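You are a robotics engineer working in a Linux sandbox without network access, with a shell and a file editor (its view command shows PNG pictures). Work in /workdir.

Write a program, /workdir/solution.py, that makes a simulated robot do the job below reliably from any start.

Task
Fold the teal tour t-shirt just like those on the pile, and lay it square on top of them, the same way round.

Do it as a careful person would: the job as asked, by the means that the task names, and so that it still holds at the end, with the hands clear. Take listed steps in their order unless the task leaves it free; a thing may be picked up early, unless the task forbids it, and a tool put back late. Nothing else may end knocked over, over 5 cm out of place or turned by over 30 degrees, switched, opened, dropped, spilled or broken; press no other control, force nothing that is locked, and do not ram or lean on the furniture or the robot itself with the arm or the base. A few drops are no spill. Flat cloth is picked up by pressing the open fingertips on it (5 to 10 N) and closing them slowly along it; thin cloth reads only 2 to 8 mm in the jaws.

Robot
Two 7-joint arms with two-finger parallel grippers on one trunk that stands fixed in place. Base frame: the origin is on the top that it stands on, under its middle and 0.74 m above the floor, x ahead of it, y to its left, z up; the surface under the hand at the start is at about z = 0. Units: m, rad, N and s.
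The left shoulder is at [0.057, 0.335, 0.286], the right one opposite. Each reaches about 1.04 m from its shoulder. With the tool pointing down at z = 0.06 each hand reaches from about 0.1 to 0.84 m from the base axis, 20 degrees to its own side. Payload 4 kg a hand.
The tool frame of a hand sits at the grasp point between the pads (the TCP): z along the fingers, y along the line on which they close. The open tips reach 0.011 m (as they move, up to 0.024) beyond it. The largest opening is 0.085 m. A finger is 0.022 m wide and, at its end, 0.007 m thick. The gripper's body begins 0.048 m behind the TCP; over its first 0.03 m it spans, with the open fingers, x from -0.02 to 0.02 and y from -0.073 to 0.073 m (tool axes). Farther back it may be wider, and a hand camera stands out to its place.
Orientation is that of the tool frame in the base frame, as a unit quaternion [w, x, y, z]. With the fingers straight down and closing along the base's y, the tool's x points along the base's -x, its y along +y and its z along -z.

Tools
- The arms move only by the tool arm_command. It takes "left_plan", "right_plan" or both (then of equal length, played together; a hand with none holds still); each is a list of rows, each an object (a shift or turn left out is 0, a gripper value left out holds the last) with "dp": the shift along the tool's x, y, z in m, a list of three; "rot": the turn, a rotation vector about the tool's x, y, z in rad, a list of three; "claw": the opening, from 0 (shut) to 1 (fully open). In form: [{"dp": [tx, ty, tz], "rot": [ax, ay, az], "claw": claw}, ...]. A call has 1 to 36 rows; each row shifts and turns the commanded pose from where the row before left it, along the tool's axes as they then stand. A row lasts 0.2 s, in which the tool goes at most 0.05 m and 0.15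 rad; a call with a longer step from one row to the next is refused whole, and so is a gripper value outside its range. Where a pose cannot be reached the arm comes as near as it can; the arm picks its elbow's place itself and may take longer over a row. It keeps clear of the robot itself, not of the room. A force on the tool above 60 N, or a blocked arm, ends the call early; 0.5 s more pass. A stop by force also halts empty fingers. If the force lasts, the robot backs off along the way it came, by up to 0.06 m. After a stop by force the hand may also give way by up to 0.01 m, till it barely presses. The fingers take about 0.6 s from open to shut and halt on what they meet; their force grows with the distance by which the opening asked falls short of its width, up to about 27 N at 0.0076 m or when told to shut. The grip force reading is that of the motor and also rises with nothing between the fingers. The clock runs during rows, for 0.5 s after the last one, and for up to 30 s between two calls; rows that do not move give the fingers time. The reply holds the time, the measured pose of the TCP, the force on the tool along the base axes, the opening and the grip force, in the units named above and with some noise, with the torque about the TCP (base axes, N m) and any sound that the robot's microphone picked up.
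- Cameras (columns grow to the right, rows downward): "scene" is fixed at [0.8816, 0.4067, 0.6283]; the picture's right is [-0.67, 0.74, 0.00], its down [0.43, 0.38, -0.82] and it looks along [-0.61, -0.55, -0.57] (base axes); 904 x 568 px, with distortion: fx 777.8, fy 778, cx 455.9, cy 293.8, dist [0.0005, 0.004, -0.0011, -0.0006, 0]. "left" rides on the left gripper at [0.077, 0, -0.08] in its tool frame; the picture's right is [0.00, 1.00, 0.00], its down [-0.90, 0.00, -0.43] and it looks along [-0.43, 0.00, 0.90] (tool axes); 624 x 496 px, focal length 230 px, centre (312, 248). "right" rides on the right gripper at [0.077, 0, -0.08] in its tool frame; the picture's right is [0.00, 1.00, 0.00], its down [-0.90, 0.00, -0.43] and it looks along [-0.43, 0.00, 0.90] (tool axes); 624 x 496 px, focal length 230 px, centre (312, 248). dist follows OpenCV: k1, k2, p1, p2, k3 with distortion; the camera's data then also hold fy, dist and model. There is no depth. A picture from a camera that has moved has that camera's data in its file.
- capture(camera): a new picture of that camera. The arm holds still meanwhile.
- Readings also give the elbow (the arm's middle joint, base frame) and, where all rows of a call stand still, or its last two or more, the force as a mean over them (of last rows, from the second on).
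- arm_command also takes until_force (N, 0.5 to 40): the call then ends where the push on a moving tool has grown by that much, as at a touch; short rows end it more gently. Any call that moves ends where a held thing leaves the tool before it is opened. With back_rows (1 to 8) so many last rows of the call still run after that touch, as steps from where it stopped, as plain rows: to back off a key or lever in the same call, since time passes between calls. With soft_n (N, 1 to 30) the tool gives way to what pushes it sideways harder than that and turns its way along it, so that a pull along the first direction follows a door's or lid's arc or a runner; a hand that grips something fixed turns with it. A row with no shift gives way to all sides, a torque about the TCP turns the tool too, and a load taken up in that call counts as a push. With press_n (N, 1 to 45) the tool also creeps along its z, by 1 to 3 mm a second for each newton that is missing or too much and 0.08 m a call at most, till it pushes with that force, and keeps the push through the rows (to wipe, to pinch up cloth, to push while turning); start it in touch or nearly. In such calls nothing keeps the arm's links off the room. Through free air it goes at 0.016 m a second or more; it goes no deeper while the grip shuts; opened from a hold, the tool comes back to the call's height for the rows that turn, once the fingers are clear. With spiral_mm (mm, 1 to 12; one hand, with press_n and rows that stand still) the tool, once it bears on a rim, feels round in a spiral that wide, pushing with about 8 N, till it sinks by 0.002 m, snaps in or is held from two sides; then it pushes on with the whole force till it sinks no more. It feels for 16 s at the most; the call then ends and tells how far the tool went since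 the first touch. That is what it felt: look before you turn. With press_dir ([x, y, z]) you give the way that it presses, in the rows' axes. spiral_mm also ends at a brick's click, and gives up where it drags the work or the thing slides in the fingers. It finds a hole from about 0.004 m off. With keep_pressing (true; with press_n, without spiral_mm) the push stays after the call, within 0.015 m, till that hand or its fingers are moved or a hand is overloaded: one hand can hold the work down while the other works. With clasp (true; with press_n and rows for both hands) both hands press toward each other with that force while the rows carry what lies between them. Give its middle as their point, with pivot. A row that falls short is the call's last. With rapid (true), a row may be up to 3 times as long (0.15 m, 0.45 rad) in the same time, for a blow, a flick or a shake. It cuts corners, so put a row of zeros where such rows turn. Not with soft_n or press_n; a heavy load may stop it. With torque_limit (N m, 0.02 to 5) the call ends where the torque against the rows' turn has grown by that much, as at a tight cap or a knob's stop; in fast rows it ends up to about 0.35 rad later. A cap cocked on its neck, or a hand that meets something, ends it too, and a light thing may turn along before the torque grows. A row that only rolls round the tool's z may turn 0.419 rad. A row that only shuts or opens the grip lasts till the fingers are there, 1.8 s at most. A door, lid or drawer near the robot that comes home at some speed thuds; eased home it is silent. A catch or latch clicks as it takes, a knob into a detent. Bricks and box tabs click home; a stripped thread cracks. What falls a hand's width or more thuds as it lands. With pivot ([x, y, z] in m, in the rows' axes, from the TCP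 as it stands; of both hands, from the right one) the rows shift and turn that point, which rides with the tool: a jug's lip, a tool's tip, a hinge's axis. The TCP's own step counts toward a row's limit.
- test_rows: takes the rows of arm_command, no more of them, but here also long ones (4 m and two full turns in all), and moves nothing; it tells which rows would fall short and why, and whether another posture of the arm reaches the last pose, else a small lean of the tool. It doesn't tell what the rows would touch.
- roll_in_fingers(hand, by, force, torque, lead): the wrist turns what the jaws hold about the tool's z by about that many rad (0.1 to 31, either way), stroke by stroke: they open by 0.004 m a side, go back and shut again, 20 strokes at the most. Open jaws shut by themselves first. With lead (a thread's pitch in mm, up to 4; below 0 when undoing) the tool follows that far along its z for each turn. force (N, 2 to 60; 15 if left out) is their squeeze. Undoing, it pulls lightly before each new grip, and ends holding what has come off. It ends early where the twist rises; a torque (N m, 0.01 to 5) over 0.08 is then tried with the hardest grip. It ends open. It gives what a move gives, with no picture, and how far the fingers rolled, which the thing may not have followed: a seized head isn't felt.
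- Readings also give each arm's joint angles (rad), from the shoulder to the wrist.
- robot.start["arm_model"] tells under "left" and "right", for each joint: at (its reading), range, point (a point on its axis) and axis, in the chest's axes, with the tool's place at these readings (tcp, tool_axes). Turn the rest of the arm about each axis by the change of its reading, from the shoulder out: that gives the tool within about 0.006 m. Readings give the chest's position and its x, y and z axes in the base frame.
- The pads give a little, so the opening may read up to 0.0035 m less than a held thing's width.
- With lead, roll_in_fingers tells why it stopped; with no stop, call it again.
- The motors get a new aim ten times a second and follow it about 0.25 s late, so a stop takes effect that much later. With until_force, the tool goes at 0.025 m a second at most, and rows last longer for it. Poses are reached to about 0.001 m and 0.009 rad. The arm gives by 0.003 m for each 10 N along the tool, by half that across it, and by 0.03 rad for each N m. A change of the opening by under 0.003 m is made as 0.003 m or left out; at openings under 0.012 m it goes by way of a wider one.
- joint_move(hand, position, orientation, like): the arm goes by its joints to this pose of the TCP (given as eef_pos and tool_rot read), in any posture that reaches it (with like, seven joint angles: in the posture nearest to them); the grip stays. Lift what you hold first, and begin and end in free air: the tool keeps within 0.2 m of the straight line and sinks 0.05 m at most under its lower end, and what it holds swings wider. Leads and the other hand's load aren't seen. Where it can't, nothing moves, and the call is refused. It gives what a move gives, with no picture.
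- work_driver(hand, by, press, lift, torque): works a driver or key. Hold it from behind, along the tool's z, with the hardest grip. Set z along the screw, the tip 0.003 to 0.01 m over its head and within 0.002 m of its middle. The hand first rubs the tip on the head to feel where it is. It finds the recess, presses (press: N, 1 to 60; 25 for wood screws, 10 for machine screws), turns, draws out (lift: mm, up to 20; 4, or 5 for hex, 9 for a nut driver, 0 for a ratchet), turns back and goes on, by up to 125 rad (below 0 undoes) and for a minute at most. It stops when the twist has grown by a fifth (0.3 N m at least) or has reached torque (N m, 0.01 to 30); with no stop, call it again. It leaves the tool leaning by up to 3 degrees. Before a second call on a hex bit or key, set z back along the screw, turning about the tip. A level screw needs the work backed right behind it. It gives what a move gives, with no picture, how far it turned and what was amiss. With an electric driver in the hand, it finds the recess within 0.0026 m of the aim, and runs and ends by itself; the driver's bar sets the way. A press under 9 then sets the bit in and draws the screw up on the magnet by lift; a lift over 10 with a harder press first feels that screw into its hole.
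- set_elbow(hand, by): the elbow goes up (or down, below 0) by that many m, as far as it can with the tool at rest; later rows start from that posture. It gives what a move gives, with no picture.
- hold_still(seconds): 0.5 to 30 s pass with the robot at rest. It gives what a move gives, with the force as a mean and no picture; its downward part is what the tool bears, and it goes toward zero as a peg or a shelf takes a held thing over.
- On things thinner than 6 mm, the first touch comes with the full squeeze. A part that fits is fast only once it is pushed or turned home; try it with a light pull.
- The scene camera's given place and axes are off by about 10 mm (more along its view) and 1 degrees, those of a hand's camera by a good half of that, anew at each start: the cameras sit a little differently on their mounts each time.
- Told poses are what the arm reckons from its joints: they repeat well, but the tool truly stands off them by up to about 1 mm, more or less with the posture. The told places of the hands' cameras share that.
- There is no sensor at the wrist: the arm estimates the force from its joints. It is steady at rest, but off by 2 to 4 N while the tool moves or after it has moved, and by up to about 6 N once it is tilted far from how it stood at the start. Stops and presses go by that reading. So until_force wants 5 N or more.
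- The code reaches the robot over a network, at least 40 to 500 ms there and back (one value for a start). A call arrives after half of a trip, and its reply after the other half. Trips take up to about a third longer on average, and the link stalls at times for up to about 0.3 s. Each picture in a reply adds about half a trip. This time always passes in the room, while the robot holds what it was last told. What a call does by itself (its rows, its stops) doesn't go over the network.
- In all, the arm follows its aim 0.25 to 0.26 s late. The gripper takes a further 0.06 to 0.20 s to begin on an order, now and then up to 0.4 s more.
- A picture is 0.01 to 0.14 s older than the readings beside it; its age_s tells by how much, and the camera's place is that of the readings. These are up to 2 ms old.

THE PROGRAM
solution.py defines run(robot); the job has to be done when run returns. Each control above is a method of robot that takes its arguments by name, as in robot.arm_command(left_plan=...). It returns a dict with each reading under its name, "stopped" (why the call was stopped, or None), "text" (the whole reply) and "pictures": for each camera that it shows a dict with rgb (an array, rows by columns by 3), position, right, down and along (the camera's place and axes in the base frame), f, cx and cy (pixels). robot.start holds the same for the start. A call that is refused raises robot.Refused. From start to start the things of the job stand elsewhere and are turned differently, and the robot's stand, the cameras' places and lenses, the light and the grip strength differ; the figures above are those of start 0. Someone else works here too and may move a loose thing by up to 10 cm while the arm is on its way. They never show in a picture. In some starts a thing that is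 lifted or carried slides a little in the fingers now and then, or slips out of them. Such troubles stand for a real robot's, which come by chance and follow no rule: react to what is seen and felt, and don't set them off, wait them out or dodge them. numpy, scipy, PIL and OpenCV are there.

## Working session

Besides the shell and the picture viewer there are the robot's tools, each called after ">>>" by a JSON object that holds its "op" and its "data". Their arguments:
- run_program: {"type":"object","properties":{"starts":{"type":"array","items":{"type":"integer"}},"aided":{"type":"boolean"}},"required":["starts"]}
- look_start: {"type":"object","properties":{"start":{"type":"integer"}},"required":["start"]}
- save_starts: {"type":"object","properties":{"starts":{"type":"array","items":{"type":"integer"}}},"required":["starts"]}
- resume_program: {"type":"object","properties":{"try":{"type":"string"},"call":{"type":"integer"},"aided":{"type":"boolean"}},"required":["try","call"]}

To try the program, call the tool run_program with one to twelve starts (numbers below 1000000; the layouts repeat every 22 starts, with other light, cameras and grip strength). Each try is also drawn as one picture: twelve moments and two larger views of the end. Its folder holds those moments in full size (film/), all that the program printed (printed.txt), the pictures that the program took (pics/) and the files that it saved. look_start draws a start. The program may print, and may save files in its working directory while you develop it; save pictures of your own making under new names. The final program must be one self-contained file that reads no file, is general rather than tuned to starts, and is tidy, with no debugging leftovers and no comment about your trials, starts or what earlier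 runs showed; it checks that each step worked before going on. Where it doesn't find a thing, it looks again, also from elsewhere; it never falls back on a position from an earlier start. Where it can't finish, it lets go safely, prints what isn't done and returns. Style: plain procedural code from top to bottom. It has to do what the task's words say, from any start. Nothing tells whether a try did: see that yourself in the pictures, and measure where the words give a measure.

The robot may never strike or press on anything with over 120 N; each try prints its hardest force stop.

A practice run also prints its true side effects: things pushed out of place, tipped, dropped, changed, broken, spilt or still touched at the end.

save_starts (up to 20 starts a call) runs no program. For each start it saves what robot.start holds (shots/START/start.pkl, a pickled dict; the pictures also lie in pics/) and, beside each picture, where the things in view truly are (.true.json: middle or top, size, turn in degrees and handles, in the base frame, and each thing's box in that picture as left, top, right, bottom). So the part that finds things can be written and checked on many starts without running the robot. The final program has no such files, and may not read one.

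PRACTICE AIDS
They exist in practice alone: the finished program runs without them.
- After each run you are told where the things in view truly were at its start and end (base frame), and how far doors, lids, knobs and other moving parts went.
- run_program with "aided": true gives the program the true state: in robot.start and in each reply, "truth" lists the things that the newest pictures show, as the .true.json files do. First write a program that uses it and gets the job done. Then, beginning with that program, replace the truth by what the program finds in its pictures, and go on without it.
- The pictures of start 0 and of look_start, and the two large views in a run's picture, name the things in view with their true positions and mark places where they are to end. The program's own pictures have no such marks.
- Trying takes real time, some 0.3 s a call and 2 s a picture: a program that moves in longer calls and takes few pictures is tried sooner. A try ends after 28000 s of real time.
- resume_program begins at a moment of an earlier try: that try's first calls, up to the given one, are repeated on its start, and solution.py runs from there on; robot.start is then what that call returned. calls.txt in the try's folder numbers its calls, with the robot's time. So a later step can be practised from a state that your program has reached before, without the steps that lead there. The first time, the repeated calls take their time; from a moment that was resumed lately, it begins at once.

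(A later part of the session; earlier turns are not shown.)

```bash
cd /workdir; cat dev/e3.py; cat dev/kin.py; cat dev/mockrun.py
```

```text
KEYS=[0.6924,0.0092,0.9463,0.9639,1.2625,0.9462,1.1002,0.9063,1.0212,1.2683,1.1127,0.8299]
ALONGX=((0.70,-0.1),(0.18,-0.1)); ALONGY=((0.48,-0.42),(0.42,0.24))
PARK={'left':([0.4,0.55,0.45],)}
def first(i,line):
    if i==5: pinch({'right':(np.array(S['T']['centre'][:2]),0)},0.07,z0=0.085,mode=1,park=PARK)
    else: pinch({'right':tip_spot(corner(i),1,0.015)},0.05,park=PARK)
    lay1('right',*line,L=0.45 if i==5 else 0.62); look('first')
def single(spot,line,name):
    pinch({'right':spot},park=PARK); lay1('right',*line); look(name)
def both(i,j,w0,name,**kw):
    pair(lambda:tip_spot(corner(i)),lambda:tip_spot(corner(j))); lay2(w0,**kw); look(name)
def diagonal():
    a,b=extreme([0,1]),extreme([0,-1])
    pair(lambda:tip_spot(a),lambda:tip_spot(b)); lay2(np.linalg.norm(a-b)-0.05,L=0.42,H=0.6,x0=0.7,x1=0.28); look('diag')
def side():
    u=max((2,3),key=lambda i:corner(i)[0]); both({2:1,3:0}[u],u,0.46,'side',L=0.55,H=0.7)
def run(robot):
    begin(robot); v=int(np.argmin(abs(np.array(KEYS)-robot.start['pictures']['scene']['position'][0]))); S['mode']=v%2; log('variant',v)
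    turn_in(); look('heap')
    try:
        if v<2: first(4,ALONGX); both(0,1,0.36,'hem'); both(0,1,0.38,'hem')
        elif v<8:
            first([5,2,4][v//2-1],ALONGY); single(tip_spot(extreme([0,-1])),ALONGY,'far'); diagonal(); side()
        elif v<10: first(4,ALONGX); single(tip_spot(corner(v-8)),ALONGY,'h'); both(0,1,0.36,'hem'); both(0,1,0.38,'hem')
        elif v==10:
            first(4,ALONGX); a,b=extreme([1,1]),extreme([1,-1]); pair(lambda:tip_spot(a),lambda:tip_spot(b)); lay2(0.25); look('two'); both(0,1,0.36,'hem')
        else: first(4,ALONGX); both(2,3,0.5,'sleeves',L=0.5); both(0,1,0.38,'hem')
    except Exception as e:
        import traceback; log(traceback.format_exc()); print(repr(e))
    print('variant',v)
import numpy as np, pickle
from scipy.spatial.transform import Rotation as Rot
def skew(a): return np.array([[0,-a[2],a[1]],[a[2],0,-a[0]],[-a[1],a[0],0]])
class Arm:
    def __init__(s,m,chest):
        s.q0=np.array(m['at']); s.lim=np.array(m['range']); s.P=np.array(m['point'])+chest
        s.A=np.array(m['axis'],float); s.A/=np.linalg.norm(s.A,axis=1)[:,None]
        s.K=[skew(a) for a in s.A]; s.K2=[k@k for k in s.K]
        s.tcp=np.array(m['tcp'])+chest; s.R0=Rot.from_matrix(np.array(m['tool_axes']).T).as_matrix(); s.q=s.q0.copy()
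    def fk(s,q):
        R=np.eye(3); t=np.zeros(3); P=np.zeros((7,3)); A=np.zeros((7,3))
        for i in range(7):
            P[i]=R@s.P[i]+t; A[i]=R@s.A[i]; d=q[i]-s.q0[i]
            R=R@(np.eye(3)+np.sin(d)*s.K[i]+(1-np.cos(d))*s.K2[i]); t=P[i]-R@s.P[i]
        return R@s.tcp+t,R@s.R0,P,A
    def ik(s,p,R,q,it=12):
        q=q.copy()
        for k in range(it):
            t,Q,P,A=s.fk(q); E=R@Q.T
            w=Rot.from_matrix(E).as_rotvec(); e=np.r_[p-t,0.3*w]
            if np.abs(e).max()<2e-4 and k>0: break
            J=np.vstack([np.cross(A,t-P).T,0.3*A.T])
            m=np.minimum(q-s.lim[:,0],s.lim[:,1]-q); mid=s.lim.mean(1)
            Ji=J.T@np.linalg.inv(J@J.T+1e-4*np.eye(6)); dq=Ji@e
            W=np.where((dq*(q-mid)>0),np.clip(m/0.15,0.001,1),1); Jw=J*W
            Ji=W[:,None]*(Jw.T@np.linalg.inv(Jw@Jw.T+1e-4*np.eye(6))); dq=Ji@e
            if k==0:
                g=-0.05*np.sign(q-mid)*np.clip(0.5-m,0,1); g[2]+=-0.02*np.sin(q[2]); dq+=g-Ji@(J@g)
            q=np.clip(q+dq*min(1,0.25/(np.abs(dq).max()+1e-9)),s.lim[:,0],s.lim[:,1])
        t,Q,P,A=s.fk(q)
        return q,np.linalg.norm(p-t),Rot.from_matrix(R@Q.T).magnitude()
def segd(a,b,c,d):
    t=np.linspace(0,1,9)[:,None]; return np.linalg.norm((a+(b-a)*t)[:,None]-(c+(d-c)*t)[None],axis=2).min()
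class Mock:
    class Refused(Exception): pass
    def __init__(s,i):
        import json
        s.start=pickle.load(open(f'/workdir/shots/{i}/start.pkl','rb')); s.t=0
        s.arm={h:Arm(s.start['arm_model'][h],np.array(s.start['chest position'])) for h in ('left','right')}
        s.truth=[t for c in ('right','left','scene') for t in json.load(open(f'/workdir/shots/{i}/pics/000_{c}.true.json'))['things']]
        s.start['truth']=s.truth; s.gap={'left':.085,'right':.085}
    def reply(s):
        r={'time':round(s.t,1),'stopped':None,'text':'','pictures':{},'truth':s.truth}
        for h,a in s.arm.items():
            p,R,P,A=a.fk(a.q); q=Rot.from_matrix(R).as_quat()
            r.update({h+'_eef_pos':[round(float(v),4) for v in p],h+'_tool_rot':[q[3],q[0],q[1],q[2]],h+'_finger_gap':s.gap[h],h+'_contact_force':[0,0,0],h+'_joint angles':[round(float(v),2) for v in a.q],h+'_elbow':list(P[3])})
        return r
    def arm_command(s,left_plan=None,right_plan=None,rapid=False,**kw):
        plans={h:p for h,p in (('left',left_plan),('right',right_plan)) if p}; n=len(list(plans.values())[0]); assert n<=36
        cur={h:s.arm[h].fk(s.arm[h].q)[:2] for h in plans}; worst={h:(0,0) for h in plans}; gap=9; low=9; post=9
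        for i in range(n):
            for h in plans:
                row=plans[h][i]; dp=np.array(row.get('dp',[0,0,0])); w=np.array(row.get('rot',[0,0,0])); k=3 if rapid else 1
                assert np.linalg.norm(dp)<=0.05*k and np.linalg.norm(w)<=0.15*k,(dp,w)
                p,R=cur[h]; cur[h]=(p+R@dp,R@Rot.from_rotvec(w).as_matrix())
                a=s.arm[h]; a.q,e,f=a.ik(*cur[h],a.q); worst[h]=(max(worst[h][0],e),max(worst[h][1],f))
                if 'claw' in row: s.gap[h]=max(0.004,0.085*row['claw'])
            L=[]
            for h,a in s.arm.items():
                p,R,P,A=a.fk(a.q); L.append([P[1],P[3],P[5],p-0.08*R[:,2]]); low=min(low,P[3][2],P[5][2])
                post=min(post,*[segd(L[-1][j],L[-1][j+1],np.zeros(3),np.array([0,0,1.2])) for j in range(3)])
            gap=min(gap,*[segd(L[0][j],L[0][j+1],L[1][k],L[1][k+1]) for j in range(3) for k in range(3)])
        s.t+=0.2*n+0.8
        if max(w[0] for w in worst.values())>0.003 or max(w[1] for w in worst.values())>0.03 or gap<0.13 or low<0.07 or post<0.1: s.flag=True; print('   !!!! ',{h:np.round(w,3) for h,w in worst.items()},'gap %.2f low %.2f post %.2f'%(gap,low,post))
        return s.reply()
    def capture(s,camera):
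        s.t+=0.3; return {'pictures':{camera:s.start['pictures'][camera]},'truth':s.truth}
    def hold_still(s,seconds): s.t+=seconds+0.3; return s.reply()
import sys,os; sys.path[:0]=['/workdir','/workdir/dev']
os.makedirs('/tmp/m',exist_ok=True); os.chdir('/tmp/m')
import kin, solution as s, numpy as np
def look(name):
    s.path({h:([0.42,-0.08+s.SIDE[h]*0.2,0.55],0,1,0.2) for h in s.HANDS},rapid=True,tag='look'); print('  look',name,'t=%.0f'%m.t)
    T=s.S['T']
    if name=='heap': s.S['pts']=np.array([[0.6,-0.4]]); return
    if name in('first','far','h') and abs(last[0][1])>0.2 : oc=[[0.42,0.25,0],[0.5,-0.15,0],[0.48,-0.42,0],[0.5,-0.25,0]]
    elif name=='first': oc=[[0.7,-0.03,0],[0.68,-0.17,0],[0.45,-0.2,0],[0.45,0,0]]
    elif name=='diag': oc=[[0.28,0.28,0],[0.5,0,0],[0.28,-0.42,0],[0.72,0.05,0]]
    else: oc=[[0.22,0.14,0],[0.22,-0.28,0],[0.7,-0.38,0],[0.7,0.25,0]]
    T['own_corners']=oc; s.S['pts']=np.array(oc)[:,:2]; T['centre']=list(np.mean(oc,0))
s.look=look; last=[[0,0]]; ol=s.lay1
def lay1(h,a,b,**k): last[0]=b; ol(h,a,b,**k)
s.lay1=lay1; on=s.note
def note(r,tag=''):
    if m.flag: print('     in',tag,[r[h+'_joint angles'] for h in s.HANDS]); m.flag=False
    return on(r,tag)
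s.note=note
for i in sys.argv[1:]:
    m=kin.Mock(int(i)); m.flag=False; m.truth=[m.truth[0]]; m.start['truth']=m.truth; print('=====',i); s.run(m)
```

```bash
cd /workdir; cat dev/ortho.py dev/sheet.py dev/tops.py; ls pics; python dev/tops.py 'runs/007_*' 0.8 6; cat runs/007_start87/log.txt | grep -v '  Q' | cut -c1-220
```

```text
import numpy as np, cv2, pickle, json
from PIL import Image
def project(p,P):
    d=P-np.asarray(p['position'])
    z=d@np.asarray(p['along']); x=d@np.asarray(p['right'])/np.maximum(z,1e-6); y=d@np.asarray(p['down'])/np.maximum(z,1e-6)
    if 'dist' in p:
        k1,k2,p1,p2,k3=p['dist']; r2=np.minimum(x*x+y*y,4); g=1+k1*r2+k2*r2**2+k3*r2**3
        x,y=x*g+2*p1*x*y+p2*(r2+2*x*x), y*g+p1*(r2+2*y*y)+2*p2*x*y
    return np.stack([p['cx']+p['f']*x,p['cy']+p.get('fy',p['f'])*y],-1),z
def ortho(p,x0=-0.6,x1=1.1,y0=-1.1,y1=0.9,res=0.004,z=0):
    xs=np.arange(x1,x0,-res); ys=np.arange(y1,y0,-res)
    X,Y=np.meshgrid(xs,ys,indexing='ij')
    uv,d=project(p,np.stack([X,Y,X*0+z],-1)); uv[d<0.01]=-10
    uv=np.clip(uv,-10,5000).astype(np.float32)
    im=cv2.remap(p['rgb'],uv[...,0],uv[...,1],cv2.INTER_LINEAR)
    return im
if __name__=='__main__':
  tiles=[]
  for i in range(22):
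    s=pickle.load(open(f'shots/{i}/start.pkl','rb'))
    acc=np.zeros_like(ortho(s['pictures']['scene']))
    for c in ['scene','left','right']:
        im=ortho(s['pictures'][c]); f=im.astype(int)
        m=(f[...,0]>110)&(f[...,0]>f[...,2]+25)|((f[...,2]>f[...,0]+15)&(c!='scene'))
        acc[m]=im[m]
    def px(x,y): return (int((0.9-y)/0.004),int((1.1-x)/0.004))
    for b in [(0,0),(0.06,.33),(.06,-.33)]: cv2.circle(acc,px(*b),12,(255,255,255),2)
    for k in range(-10,11,2):
        cv2.line(acc,px(k/10,-2),px(k/10,2),(90,90,90),1); cv2.line(acc,px(-2,k/10),px(2,k/10),(90,90,90),1)
    cv2.putText(acc,str(i),(5,30),0,1,(255,0,0),2); tiles.append(acc)
  tiles+= [tiles[0]*0]*2
  for g in range(2):
    Image.fromarray(np.vstack([np.hstack(tiles[g*12+r*4:g*12+r*4+4]) for r in range(3)])).save(f'pics/ortho{g}.png')
import sys,glob,cv2,numpy as np,os
def sheet(files,out,cols=4,w=400,gamma=0.75):
    t=[]
    for f in files:
        im=cv2.imread(f); h=int(w*0.795); k=min(w/im.shape[1],h/im.shape[0]); im=cv2.resize(im,None,fx=k,fy=k,interpolation=cv2.INTER_AREA)
        c=np.zeros((h,w,3),np.uint8); c[:im.shape[0],:im.shape[1]]=(255*(im[:h,:w]/255.)**gamma)
        cv2.putText(c,f.split('/')[1][-8:]+' '+os.path.basename(f)[:-4],(3,14),0,0.5,(0,255,255),1); t.append(c)
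    t+=[t[0]*0]*(-len(t)%cols)
    cv2.imwrite(out,np.vstack([np.hstack(t[i:i+cols]) for i in range(0,len(t),cols)]))
if __name__=='__main__':
    fs=[f for a in sys.argv[4:] for f in sorted(glob.glob(a)) if '/000_' not in f]
    sheet(fs,sys.argv[1],int(sys.argv[2]),int(sys.argv[3]))
import sys,glob,cv2,numpy as np,os,re
ds=sorted(glob.glob(sys.argv[1]),key=lambda d:int(d.split('start')[-1])); k=float(sys.argv[2]); per=int(sys.argv[3]); skip=int(sys.argv[4]) if len(sys.argv)>4 else 1
rows=[]
for d in ds:
    t=[]
    for f in sorted(glob.glob(d+'/top*.png'))[skip:]:
        im=cv2.resize(cv2.imread(f),None,fx=k,fy=k,interpolation=cv2.INTER_AREA); cv2.putText(im,d.split('start')[-1]+' '+os.path.basename(f)[3:-4],(3,14),0,0.5,(0,255,255),1); t.append(im)
    if t: rows.append(t)
n=max(map(len,rows))
for g in range(0,len(rows),per):
    cv2.imwrite('pics/t%d.png'%(g//per),np.vstack([np.hstack(t+[t[0]*0]*(n-len(t))) for t in rows[g:g+per]]))
heap.png
ortho0.png
ortho1.png
s.png
s2.png
sheet0.png
sheet1.png
sheet2.png
sheet3.png
t0.png
t1.png
start wall 0 t 0.0  | l [0.535, -0.092, 0.286] F[0, 0, 0] g0.0853 | r [0.406, -0.439, 0.328] F[0, 0, 0] g0.0853
     T [[0.484, -0.358, 0.002], [0.621, -0.378, 0.001], [0.539, -0.476, 0.003], [0.549, -0.32, 0.001]] [0.762, -0.399, 0.009] 0.13 0.141
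variant 3
turn/8 wall 6 t 4.6  | l [0.42, 0.12, 0.55] F[1, 1, -1] g0.0853 | r [0.42, -0.281, 0.551] F[0, -1, -1] g0.0853
     T [[0.484, -0.358, 0.002], [0.621, -0.378, 0.001], [0.539, -0.476, 0.003], [0.549, -0.32, 0.001]] [0.762, -0.399, 0.009] 0.13 0.141
look/1 wall 8 t 6.2  | l [0.42, 0.12, 0.55] F[1, 1, -1] g0.0853 | r [0.42, -0.279, 0.549] F[0, -1, -1] g0.0853
     T [[0.484, -0.358, 0.002], [0.621, -0.378, 0.001], [0.539, -0.476, 0.003], [0.549, -0.32, 0.001]] [0.762, -0.399, 0.009] 0.13 0.141
over/6 wall 33 t 9.1  | l [0.402, 0.55, 0.451] F[3, 0, -1] g0.0853 | r [0.623, -0.399, 0.114] F[0, -2, 0] g0.0706
     T [[0.484, -0.358, 0.002], [0.621, -0.378, 0.001], [0.539, -0.476, 0.003], [0.549, -0.32, 0.001]] [0.762, -0.399, 0.009] 0.13 0.116
pinch1/6 wall 122 t 11.8  | l [0.402, 0.55, 0.452] F[3, 0, -1] g0.0853 | r [0.622, -0.395, 0.111] F[-1, -2, -1] g0.0076
     T [[0.484, -0.358, 0.002], [0.621, -0.378, 0.001], [0.539, -0.476, 0.005], [0.549, -0.32, 0.001]] [0.762, -0.4, 0.01] 0.13 0.118
lay1/32 wall 350 t 19.0  | l [0.402, 0.55, 0.452] F[3, 0, -1] g0.0853 | r [0.419, 0.241, 0.044] F[-1, -1, 1] g0.0072
     T [[0.346, -0.077, 0.03], [0.474, 0.08, 0.044], [0.582, -0.109, 0.025], [0.347, -0.257, 0.007]] [0.487, -0.111, 0.001] 0.32 0.067
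open/5 wall 394 t 20.7  | l [0.402, 0.55, 0.451] F[3, 0, -1] g0.0853 | r [0.42, 0.239, 0.143] F[-1, -1, -1] g0.0472
     T [[0.346, -0.078, 0.027], [0.474, 0.078, 0.04], [0.582, -0.11, 0.025], [0.347, -0.257, 0.007]] [0.487, -0.111, 0.001] 0.33 0.066
look/5 wall 415 t 23.8  | l [0.418, 0.121, 0.55] F[0, 1, 0] g0.0853 | r [0.422, -0.278, 0.549] F[0, -1, 0] g0.0853
     T [[0.346, -0.078, 0.027], [0.474, 0.078, 0.04], [0.582, -0.11, 0.025], [0.347, -0.257, 0.007]] [0.487, -0.111, 0.001] 0.33 0.066
over/5 wall 446 t 27.7  | l [0.401, 0.548, 0.449] F[1, 0, 0] g0.0853 | r [0.347, -0.225, 0.034] F[-1, 0, 0] g0.0454
     T [[0.346, -0.078, 0.027], [0.474, 0.078, 0.04], [0.582, -0.11, 0.025], [0.347, -0.26, 0.001]] [0.487, -0.111, 0.001] 0.33 0.066
pinch1/6 wall 606 t 35.0  | l [0.401, 0.549, 0.449] F[1, 0, 0] g0.0853 | r [0.347, -0.224, 0.026] F[0, 1, 5] g0.0036
     T [[0.347, -0.079, 0.029], [0.474, 0.078, 0.04], [0.582, -0.11, 0.025], [0.345, -0.256, 0.011]] [0.487, -0.111, 0.001] 0.32 0.066
lay1/31 wall 818 t 42.4  | l [0.4, 0.549, 0.449] F[1, 0, -1] g0.0853 | r [0.417, 0.242, 0.043] F[0, -2, 0] g0.0036
     T [[0.512, -0.145, 0.001], [0.4, -0.367, 0.002], [0.606, -0.231, 0.004], [0.413, 0.209, 0.025]] [0.479, -0.069, 0.035] 0.33 0.073
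open/5 wall 849 t 44.1  | l [0.401, 0.549, 0.449] F[1, 0, -1] g0.0853 | r [0.418, 0.24, 0.145] F[0, 0, 0] g0.0472
     T [[0.512, -0.145, 0.001], [0.4, -0.367, 0.002], [0.606, -0.231, 0.004], [0.407, 0.22, 0.045]] [0.479, -0.07, 0.034] 0.33 0.073
look/5 wall 857 t 47.3  | l [0.423, 0.12, 0.548] F[2, -1, 0] g0.0853 | r [0.423, -0.278, 0.55] F[-1, -2, 0] g0.0853
     T [[0.512, -0.145, 0.001], [0.4, -0.367, 0.002], [0.606, -0.231, 0.004], [0.406, 0.22, 0.045]] [0.479, -0.07, 0.034] 0.33 0.073
over/6 wall 881 t 51.4  | l [0.416, 0.261, 0.033] F[0, 2, 0] g0.0454 | r [0.445, -0.369, 0.034] F[0, -1, 0] g0.0454
     T [[0.512, -0.145, 0.001], [0.4, -0.367, 0.001], [0.606, -0.231, 0.004], [0.403, 0.23, 0.048]] [0.479, -0.07, 0.034] 0.33 0.073
pinch1/6 wall 955 t 55.3  | l [0.415, 0.263, 0.026] F[-1, -1, -1] g0.0047 | r [0.446, -0.368, 0.028] F[0, -2, 7] g0.0036
     T [[0.512, -0.145, 0.001], [0.419, -0.364, 0.001], [0.606, -0.231, 0.004], [0.403, 0.242, 0.045]] [0.479, -0.07, 0.034] 0.32 0.073
lift2/7 wall 1025 t 58.7  | l [0.599, 0.243, 0.599] F[1, -2, -2] g0.0047 | r [0.598, -0.382, 0.598] F[-1, 0, 0] g0.0036
     T [[0.589, -0.136, 0.224], [0.61, -0.425, 0.514], [0.609, -0.232, 0.127], [0.582, 0.22, 0.612]] [0.632, 0.114, 0.28] 0.15 0.62
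stretch/6 wall 1080 t 62.5 stopped in row 5 (right hand): the force on the tool changed by as much as was asked; the commanded pose now lies on the row's line, as far along as the tool got | l [0.6, 0.304, 0.6] F[1, -5, 
     T [[0.587, -0.128, 0.304], [0.615, -0.481, 0.514], [0.622, -0.229, 0.184], [0.583, 0.282, 0.613]] [0.615, 0.121, 0.311] 0.13 0.622
     WIDTH 0.736
lay2/14 wall 1155 t 66.4  | l [0.282, 0.3, 0.035] F[1, -4, 1] g0.0043 | r [0.278, -0.44, 0.038] F[0, 4, 1] g0.0036
     T [[0.512, -0.125, 0.002], [0.302, -0.479, 0.011], [0.675, -0.233, 0.002], [0.277, 0.276, 0.054]] [0.558, 0.12, 0.002] 0.61 0.055
open/5 wall 1182 t 68.8  | l [0.281, 0.3, 0.134] F[-2, 0, -1] g0.0472 | r [0.28, -0.441, 0.135] F[0, 0, 0] g0.0464
     T [[0.515, -0.146, 0.002], [0.302, -0.49, 0.003], [0.684, -0.245, 0.002], [0.187, 0.166, 0.012]] [0.543, 0.096, 0.002] 0.62 0.037
look/4 wall 1186 t 71.7  | l [0.422, 0.121, 0.55] F[0, 0, -2] g0.0853 | r [0.419, -0.28, 0.55] F[-1, -1, 0] g0.0853
     T [[0.515, -0.146, 0.002], [0.302, -0.49, 0.003], [0.684, -0.245, 0.002], [0.187, 0.166, 0.012]] [0.543, 0.096, 0.002] 0.62 0.037
over/6 wall 1199 t 75.3  | l [0.657, -0.227, 0.036] F[0, 0, -1] g0.0454 | r [0.298, -0.469, 0.035] F[-1, -1, 0] g0.0454
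     T [[0.515, -0.146, 0.002], [0.302, -0.49, 0.004], [0.684, -0.245, 0.002], [0.187, 0.166, 0.012]] [0.543, 0.096, 0.002] 0.62 0.037
pinch1/6 wall 1376 t 86.9  | l [0.656, -0.229, 0.028] F[2, 1, 3] g0.0025 | r [0.3, -0.469, 0.028] F[-1, 0, 7] g0.0036
     T [[0.515, -0.147, 0.002], [0.304, -0.488, 0.002], [0.683, -0.25, 0.008], [0.187, 0.166, 0.012]] [0.543, 0.095, 0.002] 0.61 0.037
lift2/9 wall 1438 t 91.1  | l [0.602, 0.161, 0.698] F[2, 1, 0] g0.0022 | r [0.598, -0.298, 0.698] F[-1, -1, 0] g0.0036
     T [[0.701, -0.246, 0.241], [0.626, -0.295, 0.699], [0.642, 0.163, 0.683], [0.579, 0.012, 0.011]] [0.645, 0.192, 0.332] 0.11 0.699
stretch/6 wall 1462 t 93.4 stopped in row 3 (right hand): the force on the tool changed by as much as was asked; the commanded pose now lies on the row's line, as far along as the tool got | l [0.601, 0.188, 0.698] F[1, 
     T [[0.678, -0.314, 0.235], [0.628, -0.323, 0.698], [0.641, 0.188, 0.679], [0.643, -0.018, 0.045]] [0.584, 0.163, 0.336] 0.1 0.698
     WIDTH 0.502
lay2/14 wall 1517 t 97.3  | l [0.221, 0.183, 0.036] F[0, -3, 2] g0.0022 | r [0.222, -0.324, 0.035] F[0, 3, 1] g0.0036
     T [[0.57, -0.451, 0.014], [0.232, -0.322, 0.012], [0.236, 0.179, 0.006], [0.504, -0.027, 0.01]] [0.526, 0.147, 0.002] 0.7 0.064
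open/5 wall 1534 t 98.9  | l [0.22, 0.184, 0.136] F[0, -1, 0] g0.0472 | r [0.221, -0.325, 0.134] F[0, -1, -2] g0.0468
     T [[0.57, -0.451, 0.014], [0.223, -0.292, 0.028], [0.231, 0.161, 0.01], [0.504, -0.027, 0.01]] [0.523, 0.147, 0.002] 0.72 0.064
look/4 wall 1543 t 101.2  | l [0.422, 0.119, 0.548] F[0, 0, -1] g0.0853 | r [0.422, -0.279, 0.549] F[-2, -1, 0] g0.0853
     T [[0.57, -0.451, 0.014], [0.223, -0.292, 0.028], [0.231, 0.161, 0.01], [0.504, -0.027, 0.01]] [0.523, 0.147, 0.002] 0.72 0.064
```

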